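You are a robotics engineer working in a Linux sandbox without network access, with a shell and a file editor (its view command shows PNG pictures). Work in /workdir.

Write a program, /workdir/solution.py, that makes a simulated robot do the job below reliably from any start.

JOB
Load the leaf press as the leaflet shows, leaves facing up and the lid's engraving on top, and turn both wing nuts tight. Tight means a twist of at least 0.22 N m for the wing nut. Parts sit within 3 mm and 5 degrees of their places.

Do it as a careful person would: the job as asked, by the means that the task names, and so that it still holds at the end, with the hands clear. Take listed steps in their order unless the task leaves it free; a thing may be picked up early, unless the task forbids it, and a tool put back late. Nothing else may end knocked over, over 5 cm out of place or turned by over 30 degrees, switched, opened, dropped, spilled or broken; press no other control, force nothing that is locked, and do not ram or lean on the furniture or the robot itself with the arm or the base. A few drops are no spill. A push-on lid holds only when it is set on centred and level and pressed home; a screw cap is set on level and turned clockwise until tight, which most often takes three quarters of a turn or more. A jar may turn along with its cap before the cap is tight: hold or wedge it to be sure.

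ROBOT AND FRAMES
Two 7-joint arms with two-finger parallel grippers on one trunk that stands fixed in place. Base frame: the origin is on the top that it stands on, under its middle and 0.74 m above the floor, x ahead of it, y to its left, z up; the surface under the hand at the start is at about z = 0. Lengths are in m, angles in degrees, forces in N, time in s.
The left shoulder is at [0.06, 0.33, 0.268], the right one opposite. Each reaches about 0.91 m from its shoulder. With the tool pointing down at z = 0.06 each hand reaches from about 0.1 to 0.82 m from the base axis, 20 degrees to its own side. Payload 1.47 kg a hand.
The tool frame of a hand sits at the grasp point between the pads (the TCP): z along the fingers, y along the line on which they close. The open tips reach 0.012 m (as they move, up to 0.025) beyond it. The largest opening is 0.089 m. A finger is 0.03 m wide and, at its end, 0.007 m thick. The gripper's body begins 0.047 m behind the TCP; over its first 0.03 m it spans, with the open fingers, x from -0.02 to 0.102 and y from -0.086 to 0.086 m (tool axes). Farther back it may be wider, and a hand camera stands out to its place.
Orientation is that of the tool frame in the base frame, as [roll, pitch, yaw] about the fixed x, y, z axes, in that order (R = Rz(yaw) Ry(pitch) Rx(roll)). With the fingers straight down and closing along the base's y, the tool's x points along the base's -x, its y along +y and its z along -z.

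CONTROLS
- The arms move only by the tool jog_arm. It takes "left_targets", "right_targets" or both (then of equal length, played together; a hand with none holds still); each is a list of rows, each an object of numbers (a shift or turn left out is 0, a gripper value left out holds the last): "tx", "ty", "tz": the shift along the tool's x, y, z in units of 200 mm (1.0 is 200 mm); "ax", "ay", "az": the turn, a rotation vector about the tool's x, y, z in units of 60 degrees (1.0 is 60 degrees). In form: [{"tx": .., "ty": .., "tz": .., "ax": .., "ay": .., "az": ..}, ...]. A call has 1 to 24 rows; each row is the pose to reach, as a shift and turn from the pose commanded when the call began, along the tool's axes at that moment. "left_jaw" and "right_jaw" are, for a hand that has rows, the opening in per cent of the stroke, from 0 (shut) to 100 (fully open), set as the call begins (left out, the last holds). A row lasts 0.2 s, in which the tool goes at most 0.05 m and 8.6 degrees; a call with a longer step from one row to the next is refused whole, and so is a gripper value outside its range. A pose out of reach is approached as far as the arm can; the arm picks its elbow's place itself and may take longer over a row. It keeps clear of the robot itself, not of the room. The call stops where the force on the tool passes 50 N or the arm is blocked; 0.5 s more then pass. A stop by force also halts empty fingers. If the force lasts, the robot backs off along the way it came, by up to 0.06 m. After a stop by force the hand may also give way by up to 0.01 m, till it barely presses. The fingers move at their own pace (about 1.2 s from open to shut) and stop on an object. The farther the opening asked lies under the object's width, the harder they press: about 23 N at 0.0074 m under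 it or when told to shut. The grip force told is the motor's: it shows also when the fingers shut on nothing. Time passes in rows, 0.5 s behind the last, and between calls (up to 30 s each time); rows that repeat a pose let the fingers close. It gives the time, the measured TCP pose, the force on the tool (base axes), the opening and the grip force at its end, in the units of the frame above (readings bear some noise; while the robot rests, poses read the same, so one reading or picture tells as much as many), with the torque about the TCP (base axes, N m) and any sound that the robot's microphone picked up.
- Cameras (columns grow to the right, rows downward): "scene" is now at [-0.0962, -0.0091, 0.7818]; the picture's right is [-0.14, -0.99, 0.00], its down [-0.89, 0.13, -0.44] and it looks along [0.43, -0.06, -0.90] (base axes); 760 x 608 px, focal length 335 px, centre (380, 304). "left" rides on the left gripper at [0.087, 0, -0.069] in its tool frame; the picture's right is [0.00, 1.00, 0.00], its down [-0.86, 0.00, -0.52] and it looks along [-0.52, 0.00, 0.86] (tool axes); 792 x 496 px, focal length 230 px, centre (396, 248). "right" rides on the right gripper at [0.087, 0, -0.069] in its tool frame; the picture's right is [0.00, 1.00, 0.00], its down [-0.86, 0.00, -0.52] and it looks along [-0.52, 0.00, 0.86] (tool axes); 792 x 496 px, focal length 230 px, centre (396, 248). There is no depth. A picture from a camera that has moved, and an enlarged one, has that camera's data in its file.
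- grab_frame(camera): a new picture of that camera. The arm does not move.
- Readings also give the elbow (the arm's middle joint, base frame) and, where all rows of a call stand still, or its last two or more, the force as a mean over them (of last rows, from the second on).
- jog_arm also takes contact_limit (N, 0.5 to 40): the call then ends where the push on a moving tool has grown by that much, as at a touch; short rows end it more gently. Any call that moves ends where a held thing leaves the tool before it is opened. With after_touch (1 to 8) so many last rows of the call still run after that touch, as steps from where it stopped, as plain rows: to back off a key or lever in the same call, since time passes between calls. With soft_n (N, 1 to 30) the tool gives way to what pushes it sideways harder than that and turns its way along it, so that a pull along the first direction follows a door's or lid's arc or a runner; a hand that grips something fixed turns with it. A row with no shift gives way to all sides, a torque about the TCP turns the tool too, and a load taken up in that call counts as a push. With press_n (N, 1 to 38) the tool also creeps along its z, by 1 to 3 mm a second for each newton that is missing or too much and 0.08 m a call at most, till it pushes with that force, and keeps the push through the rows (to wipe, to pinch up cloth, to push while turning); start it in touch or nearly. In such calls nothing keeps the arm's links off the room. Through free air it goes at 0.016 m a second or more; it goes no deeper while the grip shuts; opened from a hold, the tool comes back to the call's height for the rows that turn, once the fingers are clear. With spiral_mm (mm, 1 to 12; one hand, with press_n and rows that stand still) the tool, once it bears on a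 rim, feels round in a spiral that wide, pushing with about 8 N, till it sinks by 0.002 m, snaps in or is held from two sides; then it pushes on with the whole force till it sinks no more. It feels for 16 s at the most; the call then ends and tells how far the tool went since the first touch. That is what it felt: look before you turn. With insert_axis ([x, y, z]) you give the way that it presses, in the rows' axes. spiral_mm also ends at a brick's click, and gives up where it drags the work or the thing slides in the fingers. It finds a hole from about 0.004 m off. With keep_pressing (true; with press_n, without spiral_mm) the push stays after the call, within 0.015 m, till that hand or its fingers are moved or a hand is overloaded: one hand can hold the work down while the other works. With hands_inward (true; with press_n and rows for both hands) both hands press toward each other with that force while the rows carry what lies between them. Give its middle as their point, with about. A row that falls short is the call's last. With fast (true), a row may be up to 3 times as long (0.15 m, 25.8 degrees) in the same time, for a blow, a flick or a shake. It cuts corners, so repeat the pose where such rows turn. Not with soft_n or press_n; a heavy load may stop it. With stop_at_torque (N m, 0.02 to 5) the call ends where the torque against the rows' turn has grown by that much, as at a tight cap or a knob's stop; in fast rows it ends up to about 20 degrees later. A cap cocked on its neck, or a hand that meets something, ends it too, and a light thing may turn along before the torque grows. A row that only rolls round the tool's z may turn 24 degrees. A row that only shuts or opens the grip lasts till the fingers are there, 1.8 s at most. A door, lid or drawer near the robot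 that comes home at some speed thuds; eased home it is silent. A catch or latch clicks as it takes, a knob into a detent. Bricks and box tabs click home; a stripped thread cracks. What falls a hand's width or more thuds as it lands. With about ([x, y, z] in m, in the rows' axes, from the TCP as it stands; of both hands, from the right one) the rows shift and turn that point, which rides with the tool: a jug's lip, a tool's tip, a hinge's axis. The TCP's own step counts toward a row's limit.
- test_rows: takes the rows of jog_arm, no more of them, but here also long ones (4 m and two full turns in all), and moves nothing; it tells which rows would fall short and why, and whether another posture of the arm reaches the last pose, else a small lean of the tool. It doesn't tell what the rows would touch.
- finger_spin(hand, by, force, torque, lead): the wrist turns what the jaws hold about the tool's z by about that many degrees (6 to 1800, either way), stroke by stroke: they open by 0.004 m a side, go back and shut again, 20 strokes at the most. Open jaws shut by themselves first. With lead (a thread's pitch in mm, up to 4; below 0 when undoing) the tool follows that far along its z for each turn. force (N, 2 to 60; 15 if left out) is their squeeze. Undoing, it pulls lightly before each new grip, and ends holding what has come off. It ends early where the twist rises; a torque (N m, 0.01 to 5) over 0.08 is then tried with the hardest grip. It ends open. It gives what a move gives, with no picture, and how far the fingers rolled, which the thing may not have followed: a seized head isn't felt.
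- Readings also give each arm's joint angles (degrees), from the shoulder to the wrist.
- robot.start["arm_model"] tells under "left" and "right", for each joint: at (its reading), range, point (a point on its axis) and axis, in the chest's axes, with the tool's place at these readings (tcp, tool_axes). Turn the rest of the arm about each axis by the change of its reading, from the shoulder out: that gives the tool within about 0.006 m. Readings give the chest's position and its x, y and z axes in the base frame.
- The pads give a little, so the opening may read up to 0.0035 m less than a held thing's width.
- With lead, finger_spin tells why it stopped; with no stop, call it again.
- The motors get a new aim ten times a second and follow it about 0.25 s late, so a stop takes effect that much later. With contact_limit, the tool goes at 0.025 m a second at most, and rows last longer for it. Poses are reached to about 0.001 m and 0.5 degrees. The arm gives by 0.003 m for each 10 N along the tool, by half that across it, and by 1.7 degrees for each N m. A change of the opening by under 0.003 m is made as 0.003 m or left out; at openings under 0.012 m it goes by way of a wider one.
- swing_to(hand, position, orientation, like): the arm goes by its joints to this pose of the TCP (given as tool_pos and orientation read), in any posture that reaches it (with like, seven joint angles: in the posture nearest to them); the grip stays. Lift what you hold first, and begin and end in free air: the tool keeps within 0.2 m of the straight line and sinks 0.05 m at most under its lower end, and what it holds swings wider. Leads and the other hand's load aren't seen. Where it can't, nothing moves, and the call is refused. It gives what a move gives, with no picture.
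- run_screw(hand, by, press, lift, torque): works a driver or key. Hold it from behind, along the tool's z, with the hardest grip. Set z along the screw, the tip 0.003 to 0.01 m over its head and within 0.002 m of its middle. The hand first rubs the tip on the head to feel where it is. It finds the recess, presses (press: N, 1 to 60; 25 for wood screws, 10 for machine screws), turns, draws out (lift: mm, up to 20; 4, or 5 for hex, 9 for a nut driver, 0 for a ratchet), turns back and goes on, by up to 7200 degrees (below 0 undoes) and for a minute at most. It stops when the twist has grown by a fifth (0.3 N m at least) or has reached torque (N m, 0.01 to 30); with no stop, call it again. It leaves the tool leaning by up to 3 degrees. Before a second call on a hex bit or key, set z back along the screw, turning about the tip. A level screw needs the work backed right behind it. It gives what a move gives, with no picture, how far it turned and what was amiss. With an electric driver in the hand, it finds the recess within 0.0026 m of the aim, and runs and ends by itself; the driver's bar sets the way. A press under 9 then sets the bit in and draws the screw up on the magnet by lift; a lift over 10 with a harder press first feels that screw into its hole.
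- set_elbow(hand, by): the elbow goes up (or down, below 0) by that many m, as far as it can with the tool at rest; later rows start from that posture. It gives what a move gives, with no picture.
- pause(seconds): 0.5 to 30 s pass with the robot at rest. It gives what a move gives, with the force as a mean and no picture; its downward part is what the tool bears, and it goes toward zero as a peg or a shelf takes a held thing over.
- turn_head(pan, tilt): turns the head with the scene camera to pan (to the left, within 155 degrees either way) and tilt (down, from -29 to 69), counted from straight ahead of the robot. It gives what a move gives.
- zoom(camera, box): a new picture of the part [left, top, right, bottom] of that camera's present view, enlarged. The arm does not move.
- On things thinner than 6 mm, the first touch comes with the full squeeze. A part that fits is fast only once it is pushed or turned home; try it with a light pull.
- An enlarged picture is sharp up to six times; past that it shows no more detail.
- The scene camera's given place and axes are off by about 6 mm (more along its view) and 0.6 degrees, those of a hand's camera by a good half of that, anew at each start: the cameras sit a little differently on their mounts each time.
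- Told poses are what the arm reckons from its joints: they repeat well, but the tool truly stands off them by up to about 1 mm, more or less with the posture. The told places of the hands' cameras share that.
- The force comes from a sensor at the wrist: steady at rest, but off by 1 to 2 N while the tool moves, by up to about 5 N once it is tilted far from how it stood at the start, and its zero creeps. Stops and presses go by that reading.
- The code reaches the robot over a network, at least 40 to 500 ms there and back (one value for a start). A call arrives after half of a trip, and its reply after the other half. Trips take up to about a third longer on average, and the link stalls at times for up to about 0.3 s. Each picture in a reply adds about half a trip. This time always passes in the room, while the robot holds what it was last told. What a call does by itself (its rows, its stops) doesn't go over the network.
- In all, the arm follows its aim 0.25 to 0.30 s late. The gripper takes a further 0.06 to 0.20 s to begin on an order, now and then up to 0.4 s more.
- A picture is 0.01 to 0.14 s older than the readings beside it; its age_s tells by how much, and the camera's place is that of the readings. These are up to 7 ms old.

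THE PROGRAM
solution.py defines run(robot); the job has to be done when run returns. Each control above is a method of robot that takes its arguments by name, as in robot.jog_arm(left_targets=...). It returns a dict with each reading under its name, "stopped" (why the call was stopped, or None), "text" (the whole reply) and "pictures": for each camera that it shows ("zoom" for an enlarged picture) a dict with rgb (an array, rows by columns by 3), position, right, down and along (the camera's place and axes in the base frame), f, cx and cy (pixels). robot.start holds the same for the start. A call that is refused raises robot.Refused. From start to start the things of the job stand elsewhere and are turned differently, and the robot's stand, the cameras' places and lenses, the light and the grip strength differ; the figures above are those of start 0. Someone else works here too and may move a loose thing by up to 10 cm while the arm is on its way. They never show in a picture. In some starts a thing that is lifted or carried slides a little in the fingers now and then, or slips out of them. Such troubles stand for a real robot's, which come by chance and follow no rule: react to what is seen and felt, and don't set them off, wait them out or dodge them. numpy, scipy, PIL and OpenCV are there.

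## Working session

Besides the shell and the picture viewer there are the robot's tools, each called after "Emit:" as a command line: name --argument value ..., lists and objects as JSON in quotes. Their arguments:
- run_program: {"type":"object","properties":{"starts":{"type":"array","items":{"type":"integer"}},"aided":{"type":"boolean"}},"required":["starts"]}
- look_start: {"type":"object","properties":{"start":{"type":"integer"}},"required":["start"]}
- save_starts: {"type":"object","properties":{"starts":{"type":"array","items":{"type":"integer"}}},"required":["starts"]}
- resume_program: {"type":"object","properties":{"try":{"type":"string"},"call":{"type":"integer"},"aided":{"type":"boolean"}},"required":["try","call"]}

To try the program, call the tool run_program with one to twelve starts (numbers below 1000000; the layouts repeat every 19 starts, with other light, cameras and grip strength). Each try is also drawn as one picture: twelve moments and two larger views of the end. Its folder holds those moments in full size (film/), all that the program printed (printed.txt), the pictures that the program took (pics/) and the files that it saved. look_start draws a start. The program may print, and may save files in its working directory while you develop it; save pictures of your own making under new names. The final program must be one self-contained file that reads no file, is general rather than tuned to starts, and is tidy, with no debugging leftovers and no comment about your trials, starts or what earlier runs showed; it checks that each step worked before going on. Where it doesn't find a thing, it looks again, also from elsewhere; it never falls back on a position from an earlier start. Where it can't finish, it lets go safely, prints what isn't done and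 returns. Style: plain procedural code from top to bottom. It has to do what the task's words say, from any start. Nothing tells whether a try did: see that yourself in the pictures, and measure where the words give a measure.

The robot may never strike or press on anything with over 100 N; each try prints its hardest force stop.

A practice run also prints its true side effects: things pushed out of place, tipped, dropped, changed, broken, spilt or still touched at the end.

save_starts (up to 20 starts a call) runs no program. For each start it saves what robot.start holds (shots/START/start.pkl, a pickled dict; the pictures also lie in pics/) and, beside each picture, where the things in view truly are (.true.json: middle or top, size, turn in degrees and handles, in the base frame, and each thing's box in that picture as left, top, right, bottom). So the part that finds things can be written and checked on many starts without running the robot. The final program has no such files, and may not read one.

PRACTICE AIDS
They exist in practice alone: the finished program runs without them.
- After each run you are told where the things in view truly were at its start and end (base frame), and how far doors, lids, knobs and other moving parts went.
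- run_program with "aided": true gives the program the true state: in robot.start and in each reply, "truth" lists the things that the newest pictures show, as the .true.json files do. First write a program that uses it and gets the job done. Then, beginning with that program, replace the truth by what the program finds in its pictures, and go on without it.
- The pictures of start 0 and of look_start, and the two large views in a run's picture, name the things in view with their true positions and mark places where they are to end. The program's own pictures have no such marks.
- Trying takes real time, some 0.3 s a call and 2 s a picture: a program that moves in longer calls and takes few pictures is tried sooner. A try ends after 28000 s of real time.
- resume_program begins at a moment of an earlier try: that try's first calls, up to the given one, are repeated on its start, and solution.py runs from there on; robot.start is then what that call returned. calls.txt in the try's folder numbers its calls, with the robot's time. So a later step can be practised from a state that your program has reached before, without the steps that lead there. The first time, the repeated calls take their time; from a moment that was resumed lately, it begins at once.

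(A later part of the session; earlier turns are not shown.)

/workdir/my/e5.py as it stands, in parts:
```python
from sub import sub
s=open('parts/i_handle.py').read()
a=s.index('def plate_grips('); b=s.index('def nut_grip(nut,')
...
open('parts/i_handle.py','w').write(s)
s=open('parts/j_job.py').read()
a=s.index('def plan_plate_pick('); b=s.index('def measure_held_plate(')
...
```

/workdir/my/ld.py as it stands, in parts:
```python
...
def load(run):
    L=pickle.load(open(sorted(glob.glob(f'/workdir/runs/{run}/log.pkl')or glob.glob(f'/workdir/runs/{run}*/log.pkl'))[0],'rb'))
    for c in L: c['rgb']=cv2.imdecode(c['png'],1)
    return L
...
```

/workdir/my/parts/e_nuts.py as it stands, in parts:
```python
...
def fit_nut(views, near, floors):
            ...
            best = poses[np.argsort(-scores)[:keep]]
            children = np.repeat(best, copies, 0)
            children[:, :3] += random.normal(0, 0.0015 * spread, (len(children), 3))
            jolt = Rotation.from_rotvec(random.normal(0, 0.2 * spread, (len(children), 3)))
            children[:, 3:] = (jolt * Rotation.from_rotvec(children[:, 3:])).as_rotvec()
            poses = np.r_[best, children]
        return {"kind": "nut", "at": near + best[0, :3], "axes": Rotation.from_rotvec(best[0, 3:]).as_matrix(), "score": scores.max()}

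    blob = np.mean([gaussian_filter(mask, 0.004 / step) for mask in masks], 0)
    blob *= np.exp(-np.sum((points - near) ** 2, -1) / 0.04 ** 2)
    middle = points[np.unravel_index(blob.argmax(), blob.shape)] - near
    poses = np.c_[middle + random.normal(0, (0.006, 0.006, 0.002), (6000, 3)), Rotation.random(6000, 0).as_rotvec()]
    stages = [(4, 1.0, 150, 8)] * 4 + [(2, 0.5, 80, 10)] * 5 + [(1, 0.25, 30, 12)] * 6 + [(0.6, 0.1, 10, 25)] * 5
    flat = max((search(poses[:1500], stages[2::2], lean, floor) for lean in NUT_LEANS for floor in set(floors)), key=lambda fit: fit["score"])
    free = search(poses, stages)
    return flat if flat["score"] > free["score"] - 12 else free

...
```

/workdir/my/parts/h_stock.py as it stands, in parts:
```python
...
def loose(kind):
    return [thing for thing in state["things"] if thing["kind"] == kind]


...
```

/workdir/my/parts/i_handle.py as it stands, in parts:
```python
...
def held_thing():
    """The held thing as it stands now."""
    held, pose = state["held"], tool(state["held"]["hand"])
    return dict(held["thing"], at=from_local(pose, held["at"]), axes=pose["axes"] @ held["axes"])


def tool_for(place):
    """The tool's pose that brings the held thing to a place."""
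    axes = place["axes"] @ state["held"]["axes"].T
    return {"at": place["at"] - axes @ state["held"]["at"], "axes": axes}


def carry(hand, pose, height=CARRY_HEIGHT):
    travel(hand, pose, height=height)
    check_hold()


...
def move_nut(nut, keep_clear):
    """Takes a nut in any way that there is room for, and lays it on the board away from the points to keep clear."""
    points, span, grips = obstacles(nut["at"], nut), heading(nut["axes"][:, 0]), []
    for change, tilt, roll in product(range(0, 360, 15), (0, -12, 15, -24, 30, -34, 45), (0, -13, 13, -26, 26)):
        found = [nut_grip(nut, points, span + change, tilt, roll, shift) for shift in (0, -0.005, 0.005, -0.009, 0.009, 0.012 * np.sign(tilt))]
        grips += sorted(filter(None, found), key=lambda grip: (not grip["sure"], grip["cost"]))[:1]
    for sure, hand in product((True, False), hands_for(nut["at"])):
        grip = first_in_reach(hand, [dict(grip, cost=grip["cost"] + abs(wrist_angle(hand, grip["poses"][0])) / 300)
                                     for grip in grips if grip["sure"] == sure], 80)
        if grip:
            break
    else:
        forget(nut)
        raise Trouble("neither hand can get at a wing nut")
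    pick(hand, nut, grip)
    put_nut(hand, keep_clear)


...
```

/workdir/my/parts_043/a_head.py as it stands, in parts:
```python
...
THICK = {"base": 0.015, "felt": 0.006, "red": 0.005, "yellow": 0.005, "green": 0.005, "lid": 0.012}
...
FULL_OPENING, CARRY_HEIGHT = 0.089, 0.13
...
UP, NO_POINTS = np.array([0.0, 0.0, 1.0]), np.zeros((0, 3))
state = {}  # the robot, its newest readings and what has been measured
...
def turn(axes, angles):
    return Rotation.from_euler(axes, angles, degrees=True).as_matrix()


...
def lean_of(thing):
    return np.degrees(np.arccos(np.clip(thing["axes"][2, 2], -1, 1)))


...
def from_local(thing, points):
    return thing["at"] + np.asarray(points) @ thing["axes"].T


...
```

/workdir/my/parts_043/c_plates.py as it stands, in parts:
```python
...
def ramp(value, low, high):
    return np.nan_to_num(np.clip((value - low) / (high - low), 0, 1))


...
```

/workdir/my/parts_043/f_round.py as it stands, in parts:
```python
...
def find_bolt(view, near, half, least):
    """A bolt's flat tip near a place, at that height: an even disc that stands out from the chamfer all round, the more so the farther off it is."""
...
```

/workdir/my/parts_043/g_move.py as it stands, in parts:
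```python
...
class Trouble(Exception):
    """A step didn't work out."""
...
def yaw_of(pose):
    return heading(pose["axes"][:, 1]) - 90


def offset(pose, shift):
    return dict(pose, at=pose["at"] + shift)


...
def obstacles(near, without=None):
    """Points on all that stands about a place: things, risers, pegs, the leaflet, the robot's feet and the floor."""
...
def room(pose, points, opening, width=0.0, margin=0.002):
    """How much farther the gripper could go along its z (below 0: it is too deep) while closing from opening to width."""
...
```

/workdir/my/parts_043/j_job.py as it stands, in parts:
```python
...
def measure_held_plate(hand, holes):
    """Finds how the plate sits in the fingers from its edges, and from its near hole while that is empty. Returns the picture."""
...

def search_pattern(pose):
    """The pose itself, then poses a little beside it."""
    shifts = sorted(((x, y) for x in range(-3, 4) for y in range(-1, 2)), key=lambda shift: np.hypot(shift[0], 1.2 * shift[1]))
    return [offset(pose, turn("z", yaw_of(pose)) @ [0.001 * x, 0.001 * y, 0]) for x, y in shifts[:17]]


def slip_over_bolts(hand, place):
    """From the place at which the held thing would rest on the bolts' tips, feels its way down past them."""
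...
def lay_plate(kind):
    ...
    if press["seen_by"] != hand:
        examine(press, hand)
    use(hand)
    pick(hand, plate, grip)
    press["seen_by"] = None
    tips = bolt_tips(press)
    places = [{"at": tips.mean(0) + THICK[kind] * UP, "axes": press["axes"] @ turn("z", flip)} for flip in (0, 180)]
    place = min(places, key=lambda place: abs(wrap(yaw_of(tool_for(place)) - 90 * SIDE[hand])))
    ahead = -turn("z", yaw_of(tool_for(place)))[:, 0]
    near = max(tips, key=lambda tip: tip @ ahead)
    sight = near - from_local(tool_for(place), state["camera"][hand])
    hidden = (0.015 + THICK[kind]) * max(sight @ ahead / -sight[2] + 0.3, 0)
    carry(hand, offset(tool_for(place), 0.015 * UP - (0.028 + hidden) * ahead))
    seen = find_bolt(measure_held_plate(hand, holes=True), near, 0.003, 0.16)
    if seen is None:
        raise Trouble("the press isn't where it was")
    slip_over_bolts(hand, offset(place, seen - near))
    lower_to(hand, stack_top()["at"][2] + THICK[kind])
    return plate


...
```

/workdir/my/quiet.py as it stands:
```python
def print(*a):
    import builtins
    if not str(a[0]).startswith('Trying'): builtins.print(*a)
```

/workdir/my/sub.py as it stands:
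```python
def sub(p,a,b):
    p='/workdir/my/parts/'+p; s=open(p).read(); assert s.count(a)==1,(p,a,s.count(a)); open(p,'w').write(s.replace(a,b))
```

View /workdir/my/m.png

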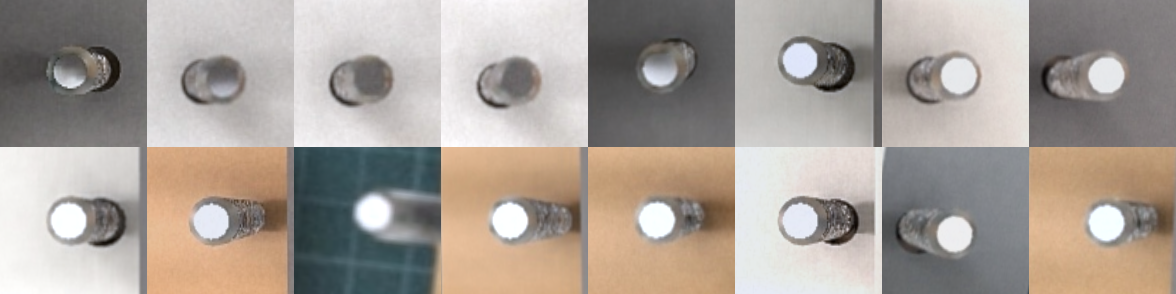

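```bash
cd /workdir/my; python - <<'E'
from sub import sub
sub('e_nuts.py','blob = np.mean([gaussian_filter(mask, 0.004 / step) for mask in masks], 0)','blob = np.mean([gaussian_filter(ramp(mask, 0.4, 1), 0.004 / step) for mask in masks], 0)')
sub('j_job.py','''    ahead = -turn("z", yaw_of(tool_for(place)))[:, 0]
    near = max(tips, key=lambda tip: tip @ ahead)
    sight = near - from_local(tool_for(place), state["camera"][hand])
    hidden = (0.015 + THICK[kind]) * max(sight @ ahead / -sight[2] + 0.3, 0)
    carry(hand, offset(tool_for(place), 0.015 * UP - (0.028 + hidden) * ahead))
    seen = find_bolt(measure_held_plate(hand, holes=True), near, 0.003, 0.16)
    if seen is None:
        raise Trouble("the press isn't where it was")
    slip_over_bolts(hand, offset(place, seen - near))
''','''    slip_over_bolts(hand, offset(place, sight_bolt(hand, place, tips)))
''')
sub('j_job.py','''def search_pattern(pose):''','''def sight_bolt(hand, place, tips):
    """Holds a plate short of its place over the bolts, measures it, and tells how far the bolt in front of it is from where it is expected."""
    ahead = -turn("z", yaw_of(tool_for(place)))[:, 0]
    near = max(tips, key=lambda tip: tip @ ahead)
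    sight = near - from_local(tool_for(place), state["camera"][hand])
    past_plate = 0.028 + (0.015 + THICK[held_thing()["kind"]]) * max(sight @ ahead / -sight[2] + 0.3, 0)
    past_mirror = 0.011 - sight @ ahead  # from straight above, the tip mirrors the dark gripper
    for farther in (0, 0.015, 0.03):
        carry(hand, offset(tool_for(place), 0.015 * UP - (max(past_plate, past_mirror) + farther) * ahead), 0 if farther else CARRY_HEIGHT)
        seen = find_bolt(measure_held_plate(hand, holes=True), near, 0.003, 0.16)
        if seen is not None:
            return seen - near
    raise Trouble("the press isn't where it was")


def search_pattern(pose):''')
E
python t51.py cur; python - <<'E'
import pickle,numpy as np
A=pickle.load(open(f'/tmp/nutfit_cur.pkl','rb'))
f=lambda e:'false' if e is None else np.round(e,0).tolist()
for a in A:
    bad=lambda e:e is None or e[0]>2.5 or abs(e[1])>12
    if (bad(a[3]) or a[2]<55 or abs(a[2]-a[1])>15) and a[2]>12 or a[3] and a[2]<40: print(a[0],int(a[1]),'| cur',int(a[2]),f(a[3]))
E
cd ../runs; . ../my/fn.sh; R=043; t 92 185 200; c 043_start92 186 194; t 79 685 712; c 043_start79 699 706
```

```text
106
040_start66:445 101 | cur 101 [1.0, -27.0, 2.0]
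040_start71:791 64 | cur 63 [1.0, -14.0, 4.0]
040_start71:902 21 | cur 17 false
040_start71:1180 157 | cur 113 [0.0, 0.0, 1.0]
040_start72:766 62 | cur 63 [2.0, 16.0, -3.0]
043_start82:90 64 | cur 30 false
043_start87:568 117 | cur 119 [1.0, -27.0, 2.0]
043_start90:646 49 | cur 49 [1.0, -15.0, 3.0]
043_start90:681 49 | cur 48 [1.0, -15.0, 4.0]
043_start90:701 47 | cur 47 [1.0, -15.0, 4.0]
043_start90:725 58 | cur 46 [1.0, -15.0, 3.0]
043_start90:738 69 | cur 56 [1.0, -15.0, 3.0]
043_start92:808 140 | cur 88 [0.0, 0.0, -1.0]
043_start92:822 86 | cur 120 [1.0, -9.0, 0.0]
043_start92:858 132 | cur 67 [1.0, -0.0, 0.0]
043_start92:879 131 | cur 64 [1.0, 0.0, 2.0]
043_start92:900 130 | cur 64 [0.0, 0.0, 2.0]
043_start92:921 127 | cur 33 [1.0, 0.0, 5.0]
043_start92:942 127 | cur 37 [1.0, 0.0, 4.0]
043_start92:963 130 | cur 67 [0.0, 0.0, 1.0]
027_start21:831 124 | cur 123 [1.0, -32.0, 0.0]
027_start26:994 141 | cur 141 [1.0, -27.0, -3.0]
 189 299.2 = measure_held_plate [-20.75 0.11 15.36] [0.92 0.46 0.01]
 189 299.2 = find_bolt [-0.24 2.88]
 196 309.0 = measure_held_plate [-20.68 0.12 15.15] [1.2 0.41 0. ]
186 296.1 right n24 {} [327.2,-101.1,129.7] [179.6,0.2,76.1] F[0.1,0.2,-0.3] T0.0 o0.054 g5.4 J[26,-15,14,149,4,45,-39]  
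187 297.8 right n5 {} [325.2,-83.1,108.0] [179.8,0.2,90.7] F[-0.3,0.1,-0.2] T-0.01 o0.054 g5.4 J[29,-9,14,149,3,40,-50]  
190 301.0 right n4 {} [324.4,-51.0,96.3] [179.3,0.3,90.6] F[-0.2,0.2,-0.2] T0.0 o0.054 g5.8 J[30,-4,17,145,1,38,-44]  
191 302.6 right n5 {} [324.0,-52.4,96.1] [178.8,0.8,90.6] F[-0.2,0.3,-0.2] T0.0 o0.054 g5.8 J[30,-4,17,145,0,38,-43]  
192 304.3 right n5 {} [325.2,-51.4,96.2] [179.3,0.3,90.6] F[-0.2,0.3,-0.3] T0.0 o0.054 g5.4 J[30,-4,17,145,1,38,-44]  
193 305.9 right n5 {} [324.5,-51.5,96.0] [179.3,0.3,90.6] F[-0.2,0.1,-0.5] T-0.01 o0.054 g5.8 J[30,-4,17,145,1,38,-44]  
194 307.6 right n13 {cl: 3} [324.5,-51.2,93.3] [179.3,0.3,90.6] F[-0.3,-0.2,0.3] T0.0 o0.054 g6.4 J[30,-3,17,145,0,37,-44] SIR 5 force
 687 1190.8 = tip_over True
 699 1204.6 = fit_nut score 132 nut [133.1 -34.1 5.3] yaw -32.1 lean 117.0 | err [ 0.1 -0.1] yaw -0.1 tilt 117 z [-0.005, 0.016]
 699 1204.6 = examine l nut [133.1 -34.1 5.3] yaw -32.1 lean 117.0 | err [ 0.1 -0.1] yaw -0.1 tilt 117 z [-0.005, 0.016]
 699 1204.6 > stand_up nut
 699 1204.6 = stand_up False
 699 1204.6 > move_nut nut
 705 1224.3 !! pick the right hand met something on its way down
 711 1236.9 > load_nut 1
700 1210.8 left n14 {} [300.9,419.7,339.7] [179.8,0.0,-90.3] F[0.4,-1.3,0.3] T0.01 o0.0201 g0.1 J[16,-48,-22,134,-16,92,-90]  
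701 1211.9 swing_to left n0 {} [299.9,420.1,340.1] [179.9,0.0,-89.9] F[0.3,-1.5,0.5] T0.01 o0.0201 g0.0 J[14,-48,-21,134,-16,92,-91]  
703 1217.7 right n24 {'right_jaw': 48} [126.0,-39.9,128.9] [179.9,-0.2,27.9] F[1.6,0.8,-0.1] T0.01 o0.0432 g0.1 J[38,-33,41,158,27,51,28]  
704 1219.3 right n4 {'right_jaw': 48} [126.4,-39.9,129.9] [-180.0,-0.2,27.9] F[1.8,0.9,-0.3] T0.01 o0.0432 g0.1 J[38,-33,41,158,27,52,28]  
705 1224.3 right n3 {cl: 6} [125.8,-40.4,32.4] [-179.7,0.3,27.9] F[1.6,0.9,0.1] T0.01 o0.0432 g0.1 J[29,-10,53,164,22,24,34] SIR 3 force
706 1225.4 right n1 {'right_jaw': 48} [125.8,-40.3,32.5] [-179.7,0.3,27.9] F[1.7,0.8,0.0] T0.01 o0.0432 g0.0 J[29,-10,53,164,22,24,34]  
```

```bash
cd /workdir/my; python - <<'E'
from sub import sub
sub('i_handle.py','''        grips += sorted(filter(None, found), key=lambda grip: (not grip["sure"], grip["cost"]))[:1]
''','''        for grip in sorted(filter(None, found), key=lambda grip: (not grip["sure"], grip["cost"]))[:1]:
            tight = room(grip["poses"][0], points, grip["opening"], grip["opening"] - 0.006, 0.004) < -0.004
            grips.append(dict(grip, cost=grip["cost"] + 1.5 * tight))
''')
E
cat > t54.py <<'E'
from off2 import *
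import pickle
st=pickle.load(open('/workdir/runs/043_start79/'+sorted((f for f in __import__('os').listdir('/workdir/runs/043_start79') if f.startswith('state_')),key=lambda f:int(f[6:-4]))[-1],'rb'))
state.update(st); nut=loose('nut')[0]
nut.update(at=np.array([.1331,-.0341,.0053]),axes=turn('xz',(117,-32.1)))
print(state['board'])
import off
got={}
def fir(hand,o,*a):
    o=sorted(o,key=lambda g:g['cost'])
    for g in o[:6]: print(hand,round(g['cost'],2),g['sure'],np.round(g['poses'][0]['at']*1e3,1),round(yaw_of(g['poses'][0])),round(180-lean_of(g['poses'][0])),round(g['opening'],4),round(room(g['poses'][0],obstacles(nut['at'],nut),g['opening'],g['opening']-.006,.004),4))
    raise SystemExit
off.first_in_reach=fir
t0=time.time()
try: move_nut(nut,NO_POINTS)
finally: print(time.time()-t0)
E
python t54.py; ./build.sh dev.py
```

```text
{'at': array([ 0.3086, -0.2279,  0.009 ]), 'axes': array([[ 0.9995, -0.0315, -0.    ],
       [ 0.0315,  0.9995, -0.    ],
       [ 0.    , -0.    ,  1.    ]]), 'support': np.float64(1.0)}
right 3.31 True [133.  -36.1  25.6] -182 0 0.037 0.0008
right 4.11 True [126.  -39.9  25.2] -152 0 0.0434 -0.0081
right 4.37 True [128.8 -37.7  25.4] -167 0 0.0399 0.0008
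right 4.38 True [126.  -39.9  25.2] 28 0 0.0434 -0.0081
1.5369360446929932
2185 ../solution.py
```

Emit:
run_program --starts '[96,97,98,100,101,103,104,108,109,110,111,113]' --aided true

```text
start 96: the program ran to its end; ended at 1495 s after 797 calls; force stops 0; side effects: none; picture: runs/044_start96/film.png
truly, at the start (base frame, m): press base middle [0.322, -0.189, 0.041], turned -89.0 degrees; felt pad middle [0.408, 0.024, 0.024], turned -89.0 degrees; red leaf blotter middle [0.314, -0.401, 0.024], turned -89.0 degrees; yellow leaf blotter middle [0.212, 0.022, 0.024], turned -89.0 degrees; green leaf blotter middle [0.412, -0.4, 0.024], turned -89.0 degrees; felt pad middle [0.216, -0.402, 0.024], turned -89.0 degrees; press lid middle [0.31, 0.023, 0.027], turned -89.0 degrees; steel washer middle [0.216, -0.164, 0.02], turned -89.0 degrees; steel washer middle [0.217, -0.216, 0.02], turned -89.0 degrees; wing nut middle [0.395, -0.165, 0.016], turned 127.0 degrees; wing nut middle [0.181, -0.278, 0.016], turned -25.0 degrees; leaf press leaflet middle [0.589, -0.23, 0.133], turned -88.0 degrees; letter n block middle [0.4, 0.168, 0.021], turned -84.0 degrees; teal project board middle [0.312, -0.189, 0.011], turned -89.0 degrees; letter y block middle [0.325, 0.168, 0.021], turned -84.0 degrees; letter o block middle [0.4, 0.23, 0.021], turned -95.0 degrees
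truly, at the end (base frame, m): press base middle [0.323, -0.191, 0.041], turned -99.0 degrees; felt pad middle [0.323, -0.191, 0.048], turned -99.0 degrees; red leaf blotter middle [0.323, -0.191, 0.032], turned 81.0 degrees; yellow leaf blotter middle [0.324, -0.191, 0.037], turned -99.0 degrees; green leaf blotter middle [0.324, -0.19, 0.042], turned 81.0 degrees; felt pad middle [0.323, -0.191, 0.027], turned 81.0 degrees; press lid middle [0.323, -0.191, 0.057], turned -99.0 degrees; steel washer middle [0.334, -0.122, 0.065], turned -69.0 degrees; wing nut middle [0.313, -0.26, 0.076], turned -27.0 degrees; wing nut middle [0.334, -0.122, 0.076], turned -16.0 degrees; letter a block middle [0.325, 0.49, 0.021], turned -90.0 degrees; iron chase middle [0.335, 0.36, 0.023], turned -90.0 degrees; thumb nut middle [0.25, 0.49, 0.017], turned 90.0 degrees; laundry tub middle [0.282, -0.97, 0.043], turned -90.0 degrees; locking bar middle [0.207, 0.36, 0.023], turned 0.0 degrees; blue project board middle [0.325, 0.36, 0.005], turned -90.0 degrees
The leaf press is loaded and both wing nuts are tight.

start 97: the program ran to its end; ended at 1846 s after 906 calls; force stops 0; side effects: none; picture: runs/044_start97/film.png
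truly, at the start (base frame, m): press base middle [0.117, -0.138, 0.032], turned 80.0 degrees; felt pad middle [0.423, 0.137, 0.024], turned -90.0 degrees; red leaf blotter middle [0.325, -0.287, 0.024], turned -90.0 degrees; yellow leaf blotter middle [0.227, 0.137, 0.024], turned -90.0 degrees; green leaf blotter middle [0.423, -0.287, 0.024], turned -90.0 degrees; felt pad middle [0.227, -0.287, 0.024], turned -90.0 degrees; press lid middle [0.325, 0.137, 0.027], turned -90.0 degrees; steel washer middle [0.23, -0.049, 0.02], turned -90.0 degrees; steel washer middle [0.23, -0.101, 0.02], turned -90.0 degrees; wing nut middle [0.466, 0.015, 0.016], turned -177.0 degrees; wing nut middle [0.483, -0.061, 0.008], turned 15.0 degrees; leaf press leaflet middle [0.614, -0.075, 0.133], turned -90.0 degrees; teal project board middle [0.325, -0.075, 0.011], turned -90.0 degrees; letter n block middle [0.4, 0.268, 0.021], turned -84.0 degrees; letter y block middle [0.325, 0.268, 0.021], turned -84.0 degrees; letter o block middle [0.4, 0.33, 0.021], turned -95.0 degrees
truly, at the end (base frame, m): press base middle [0.368, -0.08, 0.041], turned 66.0 degrees; felt pad middle [0.368, -0.08, 0.048], turned -114.0 degrees; red leaf blotter middle [0.369, -0.079, 0.032], turned -114.0 degrees; yellow leaf blotter middle [0.368, -0.08, 0.037], turned -114.0 degrees; green leaf blotter middle [0.368, -0.079, 0.042], turned -114.0 degrees; felt pad middle [0.368, -0.079, 0.027], turned -115.0 degrees; press lid middle [0.368, -0.08, 0.057], turned -115.0 degrees; steel washer middle [0.396, -0.016, 0.065], turned -109.0 degrees; wing nut middle [0.396, -0.016, 0.076], turned -5.0 degrees; wing nut middle [0.339, -0.143, 0.076], turned -22.0 degrees; laundry tub middle [0.282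, -0.87, 0.043], turned -90.0 degrees; iron chase middle [0.335, 0.46, 0.023], turned -90.0 degrees; green leaf block middle [0.325, 0.33, 0.021], turned -84.0 degrees; locking bar middle [0.207, 0.46, 0.023], turned 0.0 degrees; thumb nut middle [0.25, 0.33, 0.017], turned 90.0 degrees; blue project board middle [0.325, 0.46, 0.005], turned -90.0 degrees
Trying again: the left arm was stopped: stopped in row 5 (left hand): the held thing left the tool; the commanded pose is now the measured one.
Trying again: the fingers missed the nut.
The leaf press is loaded and both wing nuts are tight.

start 98: the program ran to its end; ended at 1413 s after 852 calls; force stops 0; side effects: none; picture: runs/044_start98/film.png
truly, at the start (base frame, m): press base middle [0.392, -0.175, 0.041], turned 168.0 degrees; felt pad middle [0.399, -0.013, 0.024], turned -88.0 degrees; red leaf blotter middle [0.314, -0.44, 0.024], turned -88.0 degrees; yellow leaf blotter middle [0.203, -0.02, 0.024], turned -88.0 degrees; green leaf blotter middle [0.412, -0.437, 0.024], turned -88.0 degrees; felt pad middle [0.216, -0.443, 0.024], turned -88.0 degrees; press lid middle [0.301, -0.016, 0.027], turned -88.0 degrees; steel washer middle [0.212, -0.205, 0.02], turned -88.0 degrees; steel washer middle [0.213, -0.257, 0.02], turned -88.0 degrees; wing nut middle [0.244, -0.162, 0.016], turned -142.0 degrees; wing nut middle [0.134, -0.031, 0.007], turned -32.0 degrees; leaf press leaflet middle [0.604, -0.19, 0.133], turned -91.0 degrees; letter n block middle [0.4, 0.168, 0.021], turned -84.0 degrees; letter y block middle [0.325, 0.168, 0.021], turned -84.0 degrees; teal project board middle [0.308, -0.228, 0.011], turned -88.0 degrees; letter o block middle [0.4, 0.23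, 0.021], turned -95.0 degrees
truly, at the end (base frame, m): press base middle [0.331, -0.227, 0.041], turned 82.0 degrees; felt pad middle [0.332, -0.227, 0.048], turned -98.0 degrees; red leaf blotter middle [0.332, -0.227, 0.032], turned 82.0 degrees; yellow leaf blotter middle [0.332, -0.227, 0.037], turned -98.0 degrees; green leaf blotter middle [0.332, -0.226, 0.042], turned 82.0 degrees; felt pad middle [0.331, -0.227, 0.027], turned 82.0 degrees; press lid middle [0.331, -0.228, 0.057], turned -98.0 degrees; steel washer middle [0.322, -0.296, 0.065], turned -98.0 degrees; steel washer middle [0.341, -0.158, 0.065], turned -67.0 degrees; wing nut middle [0.321, -0.296, 0.076], turned -27.0 degrees; wing nut middle [0.341, -0.158, 0.076], turned -17.0 degrees; letter a block middle [0.325, 0.49, 0.021], turned -90.0 degrees; iron chase middle [0.335, 0.36, 0.023], turned -90.0 degrees; thumb nut middle [0.25, 0.49, 0.017], turned 90.0 degrees; laundry tub middle [0.282, -0.97, 0.043], turned -90.0 degrees; locking bar middle [0.207, 0.36, 0.023], turned 0.0 degrees
Trying again: the felt doesn't lie flat.
The leaf press is loaded and both wing nuts are tight.

start 100: the program ran to its end; ended at 1335 s after 813 calls; force stops 0; side effects: none; picture: runs/044_start100/film.png
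truly, at the start (base frame, m): press base middle [0.321, -0.209, 0.041], turned -97.0 degrees; felt pad middle [0.435, -0.009, 0.024], turned -97.0 degrees; red leaf blotter middle [0.285, -0.418, 0.024], turned -97.0 degrees; yellow leaf blotter middle [0.241, 0.015, 0.024], turned -97.0 degrees; green leaf blotter middle [0.382, -0.43, 0.024], turned -97.0 degrees; felt pad middle [0.188, -0.406, 0.024], turned -97.0 degrees; press lid middle [0.338, 0.003, 0.027], turned -97.0 degrees; steel washer middle [0.22, -0.17, 0.02], turned -97.0 degrees; steel washer middle [0.214, -0.221, 0.02], turned -97.0 degrees; wing nut middle [0.255, -0.117, 0.016], turned 113.0 degrees; wing nut middle [0.474, -0.167, 0.008], turned -172.0 degrees; leaf press leaflet middle [0.618, -0.196, 0.133], turned -89.0 degrees; letter n block middle [0.4, 0.168, 0.021], turned -84.0 degrees; letter y block middle [0.325, 0.168, 0.021], turned -84.0 degrees; letter o block middle [0.4, 0.23, 0.021], turned -95.0 degrees; teal project board middle [0.312, -0.207, 0.011], turned -97.0 degrees
truly, at the end (base frame, m): press base middle [0.328, -0.211, 0.041], turned -109.0 degrees; felt pad middle [0.329, -0.212, 0.048], turned -109.0 degrees; red leaf blotter middle [0.329, -0.212, 0.032], turned 70.0 degrees; yellow leaf blotter middle [0.329, -0.212, 0.037], turned -110.0 degrees; green leaf blotter middle [0.328, -0.212, 0.042], turned 71.0 degrees; felt pad middle [0.329, -0.212, 0.027], turned -110.0 degrees; press lid middle [0.329, -0.212, 0.057], turned -109.0 degrees; steel washer middle [0.351, -0.146, 0.065], turned -96.0 degrees; wing nut middle [0.305, -0.277, 0.076], turned -30.0 degrees; letter a block middle [0.325, 0.49, 0.021], turned -90.0 degrees; iron chase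 middle [0.335, 0.36, 0.023], turned -90.0 degrees; thumb nut middle [0.25, 0.49, 0.017], turned 90.0 degrees; locking bar middle [0.207, 0.36, 0.023], turned 0.0 degrees; laundry tub middle [0.282, -0.97, 0.043], turned -90.0 degrees; blue project board middle [0.325, 0.36, 0.005], turned -90.0 degrees; letter k block middle [0.4, 0.49, 0.021], turned -95.0 degrees
The leaf press is loaded and both wing nuts are tight.

start 101: the program ran to its end; ended at 1599 s after 948 calls; force stops 0; side effects: none; picture: runs/044_start101/film.png
truly, at the start (base frame, m): press base middle [0.374, -0.071, 0.041], turned 28.0 degrees; felt pad middle [0.423, 0.137, 0.024], turned -90.0 degrees; red leaf blotter middle [0.325, -0.287, 0.024], turned -90.0 degrees; yellow leaf blotter middle [0.227, 0.137, 0.024], turned -90.0 degrees; green leaf blotter middle [0.423, -0.287, 0.024], turned -90.0 degrees; felt pad middle [0.227, -0.287, 0.024], turned -90.0 degrees; press lid middle [0.325, 0.137, 0.027], turned -90.0 degrees; steel washer middle [0.23, -0.049, 0.02], turned -90.0 degrees; steel washer middle [0.23, -0.101, 0.02], turned -90.0 degrees; wing nut middle [0.139, 0.055, 0.007], turned 40.0 degrees; wing nut middle [0.153, -0.031, 0.007], turned 9.0 degrees; teal project board middle [0.325, -0.075, 0.011], turned -90.0 degrees; leaf press leaflet middle [0.606, -0.123, 0.133], turned -91.0 degrees; letter n block middle [0.4, 0.268, 0.021], turned -84.0 degrees; letter y block middle [0.325, 0.268, 0.021], turned -84.0 degrees; letter h block middle [0.25, 0.268, 0.021], turned -95.0 degrees
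truly, at the end (base frame, m): press base middle [0.349, -0.078, 0.041], turned 79.0 degrees; felt pad middle [0.349, -0.079, 0.048], turned -101.0 degrees; red leaf blotter middle [0.35, -0.078, 0.032], turned -101.0 degrees; yellow leaf blotter middle [0.349, -0.079, 0.037], turned -101.0 degrees; green leaf blotter middle [0.349, -0.077, 0.042], turned -101.0 degrees; felt pad middle [0.35, -0.078, 0.027], turned -101.0 degrees; press lid middle [0.349, -0.079, 0.057], turned -101.0 degrees; steel washer middle [0.335, -0.147, 0.065], turned -71.0 degrees; steel washer middle [0.362, -0.01, 0.065], turned -94.0 degrees; wing nut middle [0.362, -0.009, 0.076], turned -7.0 degrees; wing nut middle [0.335, -0.147, 0.076], turned -20.0 degrees; laundry tub middle [0.282, -0.87, 0.043], turned -90.0 degrees; iron chase middle [0.335, 0.46, 0.023], turned -90.0 degrees; green leaf block middle [0.325, 0.33, 0.021], turned -84.0 degrees; locking bar middle [0.207, 0.46, 0.023], turned 0.0 degrees; thumb nut middle [0.25, 0.33, 0.017], turned 90.0 degrees
The leaf press is loaded and both wing nuts are tight.

start 103: the program ran to its end; ended at 1459 s after 864 calls; force stops 0; side effects: none; picture: runs/044_start103/film.png
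truly, at the start (base frame, m): press base middle [0.363, -0.124, 0.041], turned -98.0 degrees; felt pad middle [0.405, 0.087, 0.024], turned -86.0 degrees; red leaf blotter middle [0.336, -0.343, 0.024], turned -86.0 degrees; yellow leaf blotter middle [0.21, 0.074, 0.024], turned -86.0 degrees; green leaf blotter middle [0.434, -0.336, 0.024], turned -86.0 degrees; felt pad middle [0.238, -0.349, 0.024], turned -86.0 degrees; press lid middle [0.308, 0.08, 0.027], turned -86.0 degrees; steel washer middle [0.225, -0.112, 0.02], turned -86.0 degrees; steel washer middle [0.229, -0.164, 0.02], turned -86.0 degrees; wing nut middle [0.168, -0.214, 0.01], turned -30.0 degrees; wing nut middle [0.467, -0.165, 0.015], turned -115.0 degrees; leaf press leaflet middle [0.61, -0.067, 0.133], turned -91.0 degrees; teal project board middle [0.322, -0.131, 0.011], turned -86.0 degrees; letter n block middle [0.4, 0.268, 0.021], turned -84.0 degrees; letter y block middle [0.325, 0.268, 0.021], turned -84.0 degrees; letter o block middle [0.4, 0.33, 0.021], turned -95.0 degrees
truly, at the end (base frame, m): press base middle [0.367, -0.126, 0.041], turned -107.0 degrees; felt pad middle [0.368, -0.125, 0.048], turned -107.0 degrees; red leaf blotter middle [0.367, -0.126, 0.032], turned 73.0 degrees; yellow leaf blotter middle [0.368, -0.126, 0.037], turned -107.0 degrees; green leaf blotter middle [0.368, -0.125, 0.042], turned 73.0 degrees; felt pad middle [0.366, -0.126, 0.027], turned 73.0 degrees; press lid middle [0.367, -0.125, 0.057], turned -107.0 degrees; steel washer middle [0.346, -0.193, 0.064], turned -99.0 degrees; steel washer middle [0.388, -0.059, 0.064], turned -101.0 degrees; wing nut middle [0.388, -0.059, 0.076], turned -7.0 degrees; wing nut middle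 [0.346, -0.193, 0.076], turned -21.0 degrees; laundry tub middle [0.282, -0.87, 0.043], turned -90.0 degrees; iron chase middle [0.335, 0.46, 0.023], turned -90.0 degrees; green leaf block middle [0.325, 0.33, 0.021], turned -84.0 degrees; locking bar middle [0.207, 0.46, 0.023], turned 0.0 degrees; thumb nut middle [0.25, 0.33, 0.017], turned 90.0 degrees
Trying again: the fingers don't get down round the nut.
Trying again: the left arm was stopped: stopped in row 24 (left hand): the held thing left the tool; the commanded pose is now the measured one.
The leaf press is loaded and both wing nuts are tight.

start 104: the program ran to its end; ended at 2156 s after 1088 calls; force stops 0; side effects: none; picture: runs/044_start104/film.png
truly, at the start (base frame, m): press base middle [0.361, -0.146, 0.041], turned 178.0 degrees; felt pad middle [0.423, 0.087, 0.024], turned -90.0 degrees; red leaf blotter middle [0.325, -0.337, 0.024], turned -90.0 degrees; yellow leaf blotter middle [0.227, 0.087, 0.024], turned -90.0 degrees; green leaf blotter middle [0.423, -0.337, 0.024], turned -90.0 degrees; felt pad middle [0.227, -0.337, 0.024], turned -90.0 degrees; press lid middle [0.325, 0.087, 0.027], turned -90.0 degrees; steel washer middle [0.23, -0.099, 0.02], turned -90.0 degrees; steel washer middle [0.23, -0.151, 0.02], turned -90.0 degrees; wing nut middle [0.151, 0.045, 0.007], turned -4.0 degrees; wing nut middle [0.486, -0.114, 0.007], turned 118.0 degrees; leaf press leaflet middle [0.614, -0.125, 0.133], turned -90.0 degrees; teal project board middle [0.325, -0.125, 0.011], turned -90.0 degrees; letter n block middle [0.4, 0.218, 0.021], turned -84.0 degrees; letter y block middle [0.325, 0.218, 0.021], turned -84.0 degrees; letter o block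 middle [0.4, 0.28, 0.021], turned -95.0 degrees
truly, at the end (base frame, m): press base middle [0.36, -0.123, 0.041], turned -106.0 degrees; felt pad middle [0.36, -0.124, 0.048], turned -106.0 degrees; red leaf blotter middle [0.36, -0.123, 0.032], turned 75.0 degrees; yellow leaf blotter middle [0.36, -0.124, 0.037], turned -106.0 degrees; green leaf blotter middle [0.36, -0.123, 0.042], turned -106.0 degrees; felt pad middle [0.36, -0.123, 0.027], turned -105.0 degrees; press lid middle [0.361, -0.124, 0.057], turned -106.0 degrees; steel washer middle [0.379, -0.056, 0.065], turned -100.0 degrees; wing nut middle [0.379, -0.056, 0.076], turned -7.0 degrees; laundry tub middle [0.282, -0.92, 0.043], turned -90.0 degrees; iron chase middle [0.335, 0.41, 0.023], turned -90.0 degrees; locking bar middle [0.207, 0.41, 0.023], turned 0.0 degrees; blue project board middle [0.325, 0.41, 0.005], turned -90.0 degrees; letter a block middle [0.325, 0.54, 0.021], turned -90.0 degrees; thumb nut middle [0.25, 0.54, 0.017], turned 90.0 degrees; green leaf block middle [0.325, 0.28, 0.021], turned -84.0 degrees
Trying again: the right arm was stopped: stopped in row 21 (right hand): the held thing left the tool; the commanded pose is now the measured one.
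Trying again: the red slipped out.
Trying again: the right arm was stopped: stopped in row 4 (right hand): the held thing left the tool; the commanded pose is now the measured one.
Trying again: the left arm was stopped: stopped in row 6 (left hand): the held thing left the tool; the commanded pose is now the measured one.
The leaf press is loaded and both wing nuts are tight.

start 108: the program ran to its end; ended at 1396 s after 873 calls; force stops 0; side effects: none; picture: runs/044_start108/film.png
truly, at the start (base frame, m): press base middle [0.401, -0.124, 0.041], turned 45.0 degrees; felt pad middle [0.431, 0.098, 0.024], turned -90.0 degrees; red leaf blotter middle [0.335, -0.327, 0.024], turned -90.0 degrees; yellow leaf blotter middle [0.235, 0.097, 0.024], turned -90.0 degrees; green leaf blotter middle [0.433, -0.326, 0.024], turned -90.0 degrees; felt pad middle [0.237, -0.327, 0.024], turned -90.0 degrees; press lid middle [0.333, 0.097, 0.027], turned -90.0 degrees; steel washer middle [0.238, -0.089, 0.02], turned -90.0 degrees; steel washer middle [0.239, -0.141, 0.02], turned -90.0 degrees; wing nut middle [0.154, -0.022, 0.007], turned 114.0 degrees; wing nut middle [0.152, -0.272, 0.007], turned -108.0 degrees; teal project board middle [0.334, -0.115, 0.011], turned -90.0 degrees; leaf press leaflet middle [0.613, -0.044, 0.133], turned -88.0 degrees; letter n block middle [0.4, 0.268, 0.021], turned -84.0 degrees; letter y block middle [0.325, 0.268, 0.021], turned -84.0 degrees
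truly, at the end (base frame, m): press base middle [0.358, -0.115, 0.041], turned 81.0 degrees; felt pad middle [0.359, -0.115, 0.048], turned -99.0 degrees; red leaf blotter middle [0.359, -0.114, 0.032], turned -99.0 degrees; yellow leaf blotter middle [0.358, -0.115, 0.037], turned -100.0 degrees; green leaf blotter middle [0.357, -0.115, 0.042], turned -100.0 degrees; felt pad middle [0.359, -0.115, 0.027], turned -99.0 degrees; press lid middle [0.358, -0.115, 0.057], turned -100.0 degrees; steel washer middle [0.347, -0.184, 0.065], turned -71.0 degrees; steel washer middle [0.37, -0.046, 0.065], turned -88.0 degrees; wing nut middle [0.347, -0.184, 0.076], turned -22.0 degrees; wing nut middle [0.37, -0.046, 0.076], turned -10.0 degrees; laundry tub middle [0.282, -0.87, 0.043], turned -90.0 degrees; iron chase middle [0.335, 0.46, 0.023], turned -90.0 degrees; green leaf block middle [0.325, 0.33, 0.021], turned -84.0 degrees; locking bar middle [0.207, 0.46, 0.023], turned 0.0 degrees; thumb nut middle [0.25, 0.33, 0.017], turned 90.0 degrees
The leaf press is loaded and both wing nuts are tight.

start 109: the program ran to its end; ended at 1423 s after 893 calls; force stops 0; side effects: none; picture: runs/044_start109/film.png
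truly, at the start (base frame, m): press base middle [0.339, -0.107, 0.041], turned -90.0 degrees; felt pad middle [0.425, 0.105, 0.024], turned -90.0 degrees; red leaf blotter middle [0.33, -0.319, 0.024], turned -90.0 degrees; yellow leaf blotter middle [0.229, 0.104, 0.024], turned -90.0 degrees; green leaf blotter middle [0.428, -0.319, 0.024], turned -90.0 degrees; felt pad middle [0.232, -0.32, 0.024], turned -90.0 degrees; press lid middle [0.327, 0.105, 0.027], turned -90.0 degrees; steel washer middle [0.233, -0.082, 0.02], turned -90.0 degrees; steel washer middle [0.234, -0.134, 0.02], turned -90.0 degrees; wing nut middle [0.465, -0.165, 0.016], turned 49.0 degrees; wing nut middle [0.17, -0.306, 0.008], turned -69.0 degrees; leaf press leaflet middle [0.614, -0.075, 0.133], turned -90.0 degrees; teal project board middle [0.329, -0.107, 0.011], turned -90.0 degrees; letter n block middle [0.4, 0.268, 0.021], turned -84.0 degrees; letter y block middle [0.325, 0.268, 0.021], turned -84.0 degrees; letter o block middle [0.4, 0.33, 0.021], turned -95.0 degrees
truly, at the end (base frame, m): press base middle [0.342, -0.108, 0.041], turned -100.0 degrees; felt pad middle [0.342, -0.109, 0.048], turned -100.0 degrees; red leaf blotter middle [0.342, -0.109, 0.032], turned -100.0 degrees; yellow leaf blotter middle [0.342, -0.109, 0.037], turned -100.0 degrees; green leaf blotter middle [0.342, -0.109, 0.042], turned -100.0 degrees; felt pad middle [0.342, -0.109, 0.027], turned -100.0 degrees; press lid middle [0.342, -0.109, 0.057], turned -100.0 degrees; steel washer middle [0.353, -0.039, 0.065], turned -91.0 degrees; wing nut middle [0.33, -0.177, 0.076], turned -22.0 degrees; wing nut middle [0.354, -0.039, 0.076], turned -9.0 degrees; laundry tub middle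 [0.282, -0.87, 0.043], turned -90.0 degrees; iron chase middle [0.335, 0.46, 0.023], turned -90.0 degrees; green leaf block middle [0.325, 0.33, 0.021], turned -84.0 degrees; locking bar middle [0.207, 0.46, 0.023], turned 0.0 degrees; thumb nut middle [0.25, 0.33, 0.017], turned 90.0 degrees; blue project board middle [0.325, 0.46, 0.005], turned -90.0 degrees
Trying again: the fingers missed the nut.
Trying again: the nut isn't where it was.
The leaf press is loaded and both wing nuts are tight.

start 110: the program ran to its end; ended at 1404 s after 865 calls; force stops 0; side effects: none; picture: runs/044_start110/film.png
truly, at the start (base frame, m): press base middle [0.376, -0.162, 0.041], turned -172.0 degrees; felt pad middle [0.437, 0.09, 0.024], turned -96.0 degrees; red leaf blotter middle [0.293, -0.32, 0.024], turned -96.0 degrees; yellow leaf blotter middle [0.242, 0.112, 0.024], turned -96.0 degrees; green leaf blotter middle [0.39, -0.331, 0.024], turned -96.0 degrees; felt pad middle [0.196, -0.309, 0.024], turned -96.0 degrees; press lid middle [0.34, 0.101, 0.027], turned -96.0 degrees; steel washer middle [0.225, -0.073, 0.02], turned -96.0 degrees; steel washer middle [0.219, -0.125, 0.02], turned -96.0 degrees; wing nut middle [0.375, -0.015, 0.016], turned -20.0 degrees; wing nut middle [0.365, -0.049, 0.016], turned 178.0 degrees; leaf press leaflet middle [0.62, -0.091, 0.133], turned -89.0 degrees; teal project board middle [0.316, -0.109, 0.011], turned -96.0 degrees; letter n block middle [0.4, 0.268, 0.021], turned -84.0 degrees; letter y block middle [0.325, 0.268, 0.021], turned -84.0 degrees
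truly, at the end (base frame, m): press base middle [0.296, -0.107, 0.041], turned -107.0 degrees; felt pad middle [0.296, -0.107, 0.048], turned -108.0 degrees; red leaf blotter middle [0.296, -0.107, 0.032], turned -107.0 degrees; yellow leaf blotter middle [0.296, -0.107, 0.037], turned -107.0 degrees; green leaf blotter middle [0.296, -0.106, 0.042], turned -107.0 degrees; felt pad middle [0.296, -0.107, 0.027], turned -107.0 degrees; press lid middle [0.296, -0.108, 0.057], turned -108.0 degrees; steel washer middle [0.316, -0.041, 0.065], turned -70.0 degrees; wing nut middle [0.275, -0.174, 0.076], turned -28.0 degrees; wing nut middle [0.317, -0.04, 0.076], turned -14.0 degrees; laundry tub middle [0.282, -0.87, 0.043], turned -90.0 degrees; iron chase middle [0.335, 0.46, 0.023], turned -90.0 degrees; green leaf block middle [0.325, 0.33, 0.021], turned -84.0 degrees; locking bar middle [0.207, 0.46, 0.023], turned 0.0 degrees; thumb nut middle [0.25, 0.33, 0.017], turned 90.0 degrees; blue project board middle [0.325, 0.46, 0.005], turned -90.0 degrees
The leaf press is loaded and both wing nuts are tight.

start 111: the program ran to its end; ended at 1575 s after 858 calls; force stops 0; side effects: none; picture: runs/044_start111/film.png
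truly, at the start (base frame, m): press base middle [0.121, -0.133, 0.032], turned 85.0 degrees; felt pad middle [0.423, 0.137, 0.024], turned -90.0 degrees; red leaf blotter middle [0.325, -0.287, 0.024], turned -90.0 degrees; yellow leaf blotter middle [0.227, 0.137, 0.024], turned -90.0 degrees; green leaf blotter middle [0.423, -0.287, 0.024], turned -90.0 degrees; felt pad middle [0.227, -0.287, 0.024], turned -90.0 degrees; press lid middle [0.325, 0.137, 0.027], turned -90.0 degrees; steel washer middle [0.23, -0.049, 0.02], turned -90.0 degrees; steel washer middle [0.23, -0.101, 0.02], turned -90.0 degrees; wing nut middle [0.491, -0.195, 0.006], turned 70.0 degrees; wing nut middle [0.392, -0.108, 0.016], turned 24.0 degrees; leaf press leaflet middle [0.614, -0.075, 0.133], turned -90.0 degrees; teal project board middle [0.325, -0.075, 0.011], turned -90.0 degrees; letter n block middle [0.4, 0.268, 0.021], turned -84.0 degrees; letter y block middle [0.325, 0.268, 0.021], turned -84.0 degrees; letter o block middle [0.4, 0.33, 0.021], turned -95.0 degrees
truly, at the end (base frame, m): press base middle [0.328, -0.072, 0.041], turned 81.0 degrees; felt pad middle [0.328, -0.073, 0.048], turned -99.0 degrees; red leaf blotter middle [0.328, -0.072, 0.032], turned -99.0 degrees; yellow leaf blotter middle [0.328, -0.073, 0.037], turned -99.0 degrees; green leaf blotter middle [0.328, -0.072, 0.042], turned -99.0 degrees; felt pad middle [0.328, -0.073, 0.027], turned -99.0 degrees; press lid middle [0.328, -0.073, 0.057], turned -99.0 degrees; steel washer middle [0.338, -0.004, 0.065], turned -91.0 degrees; laundry tub middle [0.282, -0.87, 0.043], turned -90.0 degrees; iron chase middle [0.335, 0.46, 0.023], turned -90.0 degrees; green leaf block middle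 [0.325, 0.33, 0.021], turned -84.0 degrees; locking bar middle [0.207, 0.46, 0.023], turned 0.0 degrees; thumb nut middle [0.25, 0.33, 0.017], turned 90.0 degrees; blue project board middle [0.325, 0.46, 0.005], turned -90.0 degrees; letter o block middle [0.4, 0.33, 0.021], turned -95.0 degrees; letter y block middle [0.325, 0.268, 0.021], turned -84.0 degrees
The leaf press is loaded and both wing nuts are tight.

start 113: the program ran to its end; ended at 1989 s after 1056 calls; force stops 0; side effects: none; picture: runs/044_start113/film.png
truly, at the start (base frame, m): press base middle [0.349, -0.153, 0.041], turned 152.0 degrees; felt pad middle [0.383, 0.034, 0.024], turned -91.0 degrees; red leaf blotter middle [0.277, -0.388, 0.024], turned -91.0 degrees; yellow leaf blotter middle [0.187, 0.037, 0.024], turned -91.0 degrees; green leaf blotter middle [0.375, -0.39, 0.024], turned -91.0 degrees; felt pad middle [0.179, -0.387, 0.024], turned -91.0 degrees; press lid middle [0.285, 0.036, 0.027], turned -91.0 degrees; steel washer middle [0.187, -0.149, 0.02], turned -91.0 degrees; steel washer middle [0.186, -0.201, 0.02], turned -91.0 degrees; wing nut middle [0.309, -0.26, 0.016], turned -66.0 degrees; wing nut middle [0.109, -0.231, 0.007], turned -140.0 degrees; leaf press leaflet middle [0.561, -0.141, 0.133], turned -89.0 degrees; teal project board middle [0.281, -0.176, 0.011], turned -91.0 degrees; letter n block middle [0.35, 0.218, 0.021], turned -84.0 degrees; letter y block middle [0.275, 0.218, 0.021], turned -84.0 degrees; letter o block middle [0.35, 0.28, 0.021], turned -95.0 degrees
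truly, at the end (base frame, m): press base middle [0.272, -0.177, 0.041], turned 70.0 degrees; felt pad middle [0.273, -0.177, 0.048], turned -110.0 degrees; red leaf blotter middle [0.272, -0.177, 0.032], turned 70.0 degrees; yellow leaf blotter middle [0.272, -0.177, 0.037], turned -110.0 degrees; green leaf blotter middle [0.273, -0.176, 0.042], turned 70.0 degrees; felt pad middle [0.272, -0.177, 0.027], turned -110.0 degrees; press lid middle [0.273, -0.177, 0.057], turned -110.0 degrees; steel washer middle [0.295, -0.111, 0.065], turned -107.0 degrees; wing nut middle [0.249, -0.243, 0.076], turned -33.0 degrees; wing nut middle [0.296, -0.111, 0.076], turned -20.0 degrees; laundry tub middle [0.232, -0.92, 0.043], turned -90.0 degrees; iron chase middle [0.285, 0.41, 0.023], turned -90.0 degrees; blue project board middle [0.275, 0.41, 0.005], turned -90.0 degrees; letter a block middle [0.275, 0.54, 0.021], turned -90.0 degrees; letter k block middle [0.35, 0.54, 0.021], turned -95.0 degrees; green leaf block middle [0.275, 0.28, 0.021], turned -84.0 degrees
Trying again: the right arm was stopped: stopped in row 24 (right hand): the held thing left the tool; the commanded pose is now the measured one.
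The leaf press is loaded and both wing nuts are tight.
```

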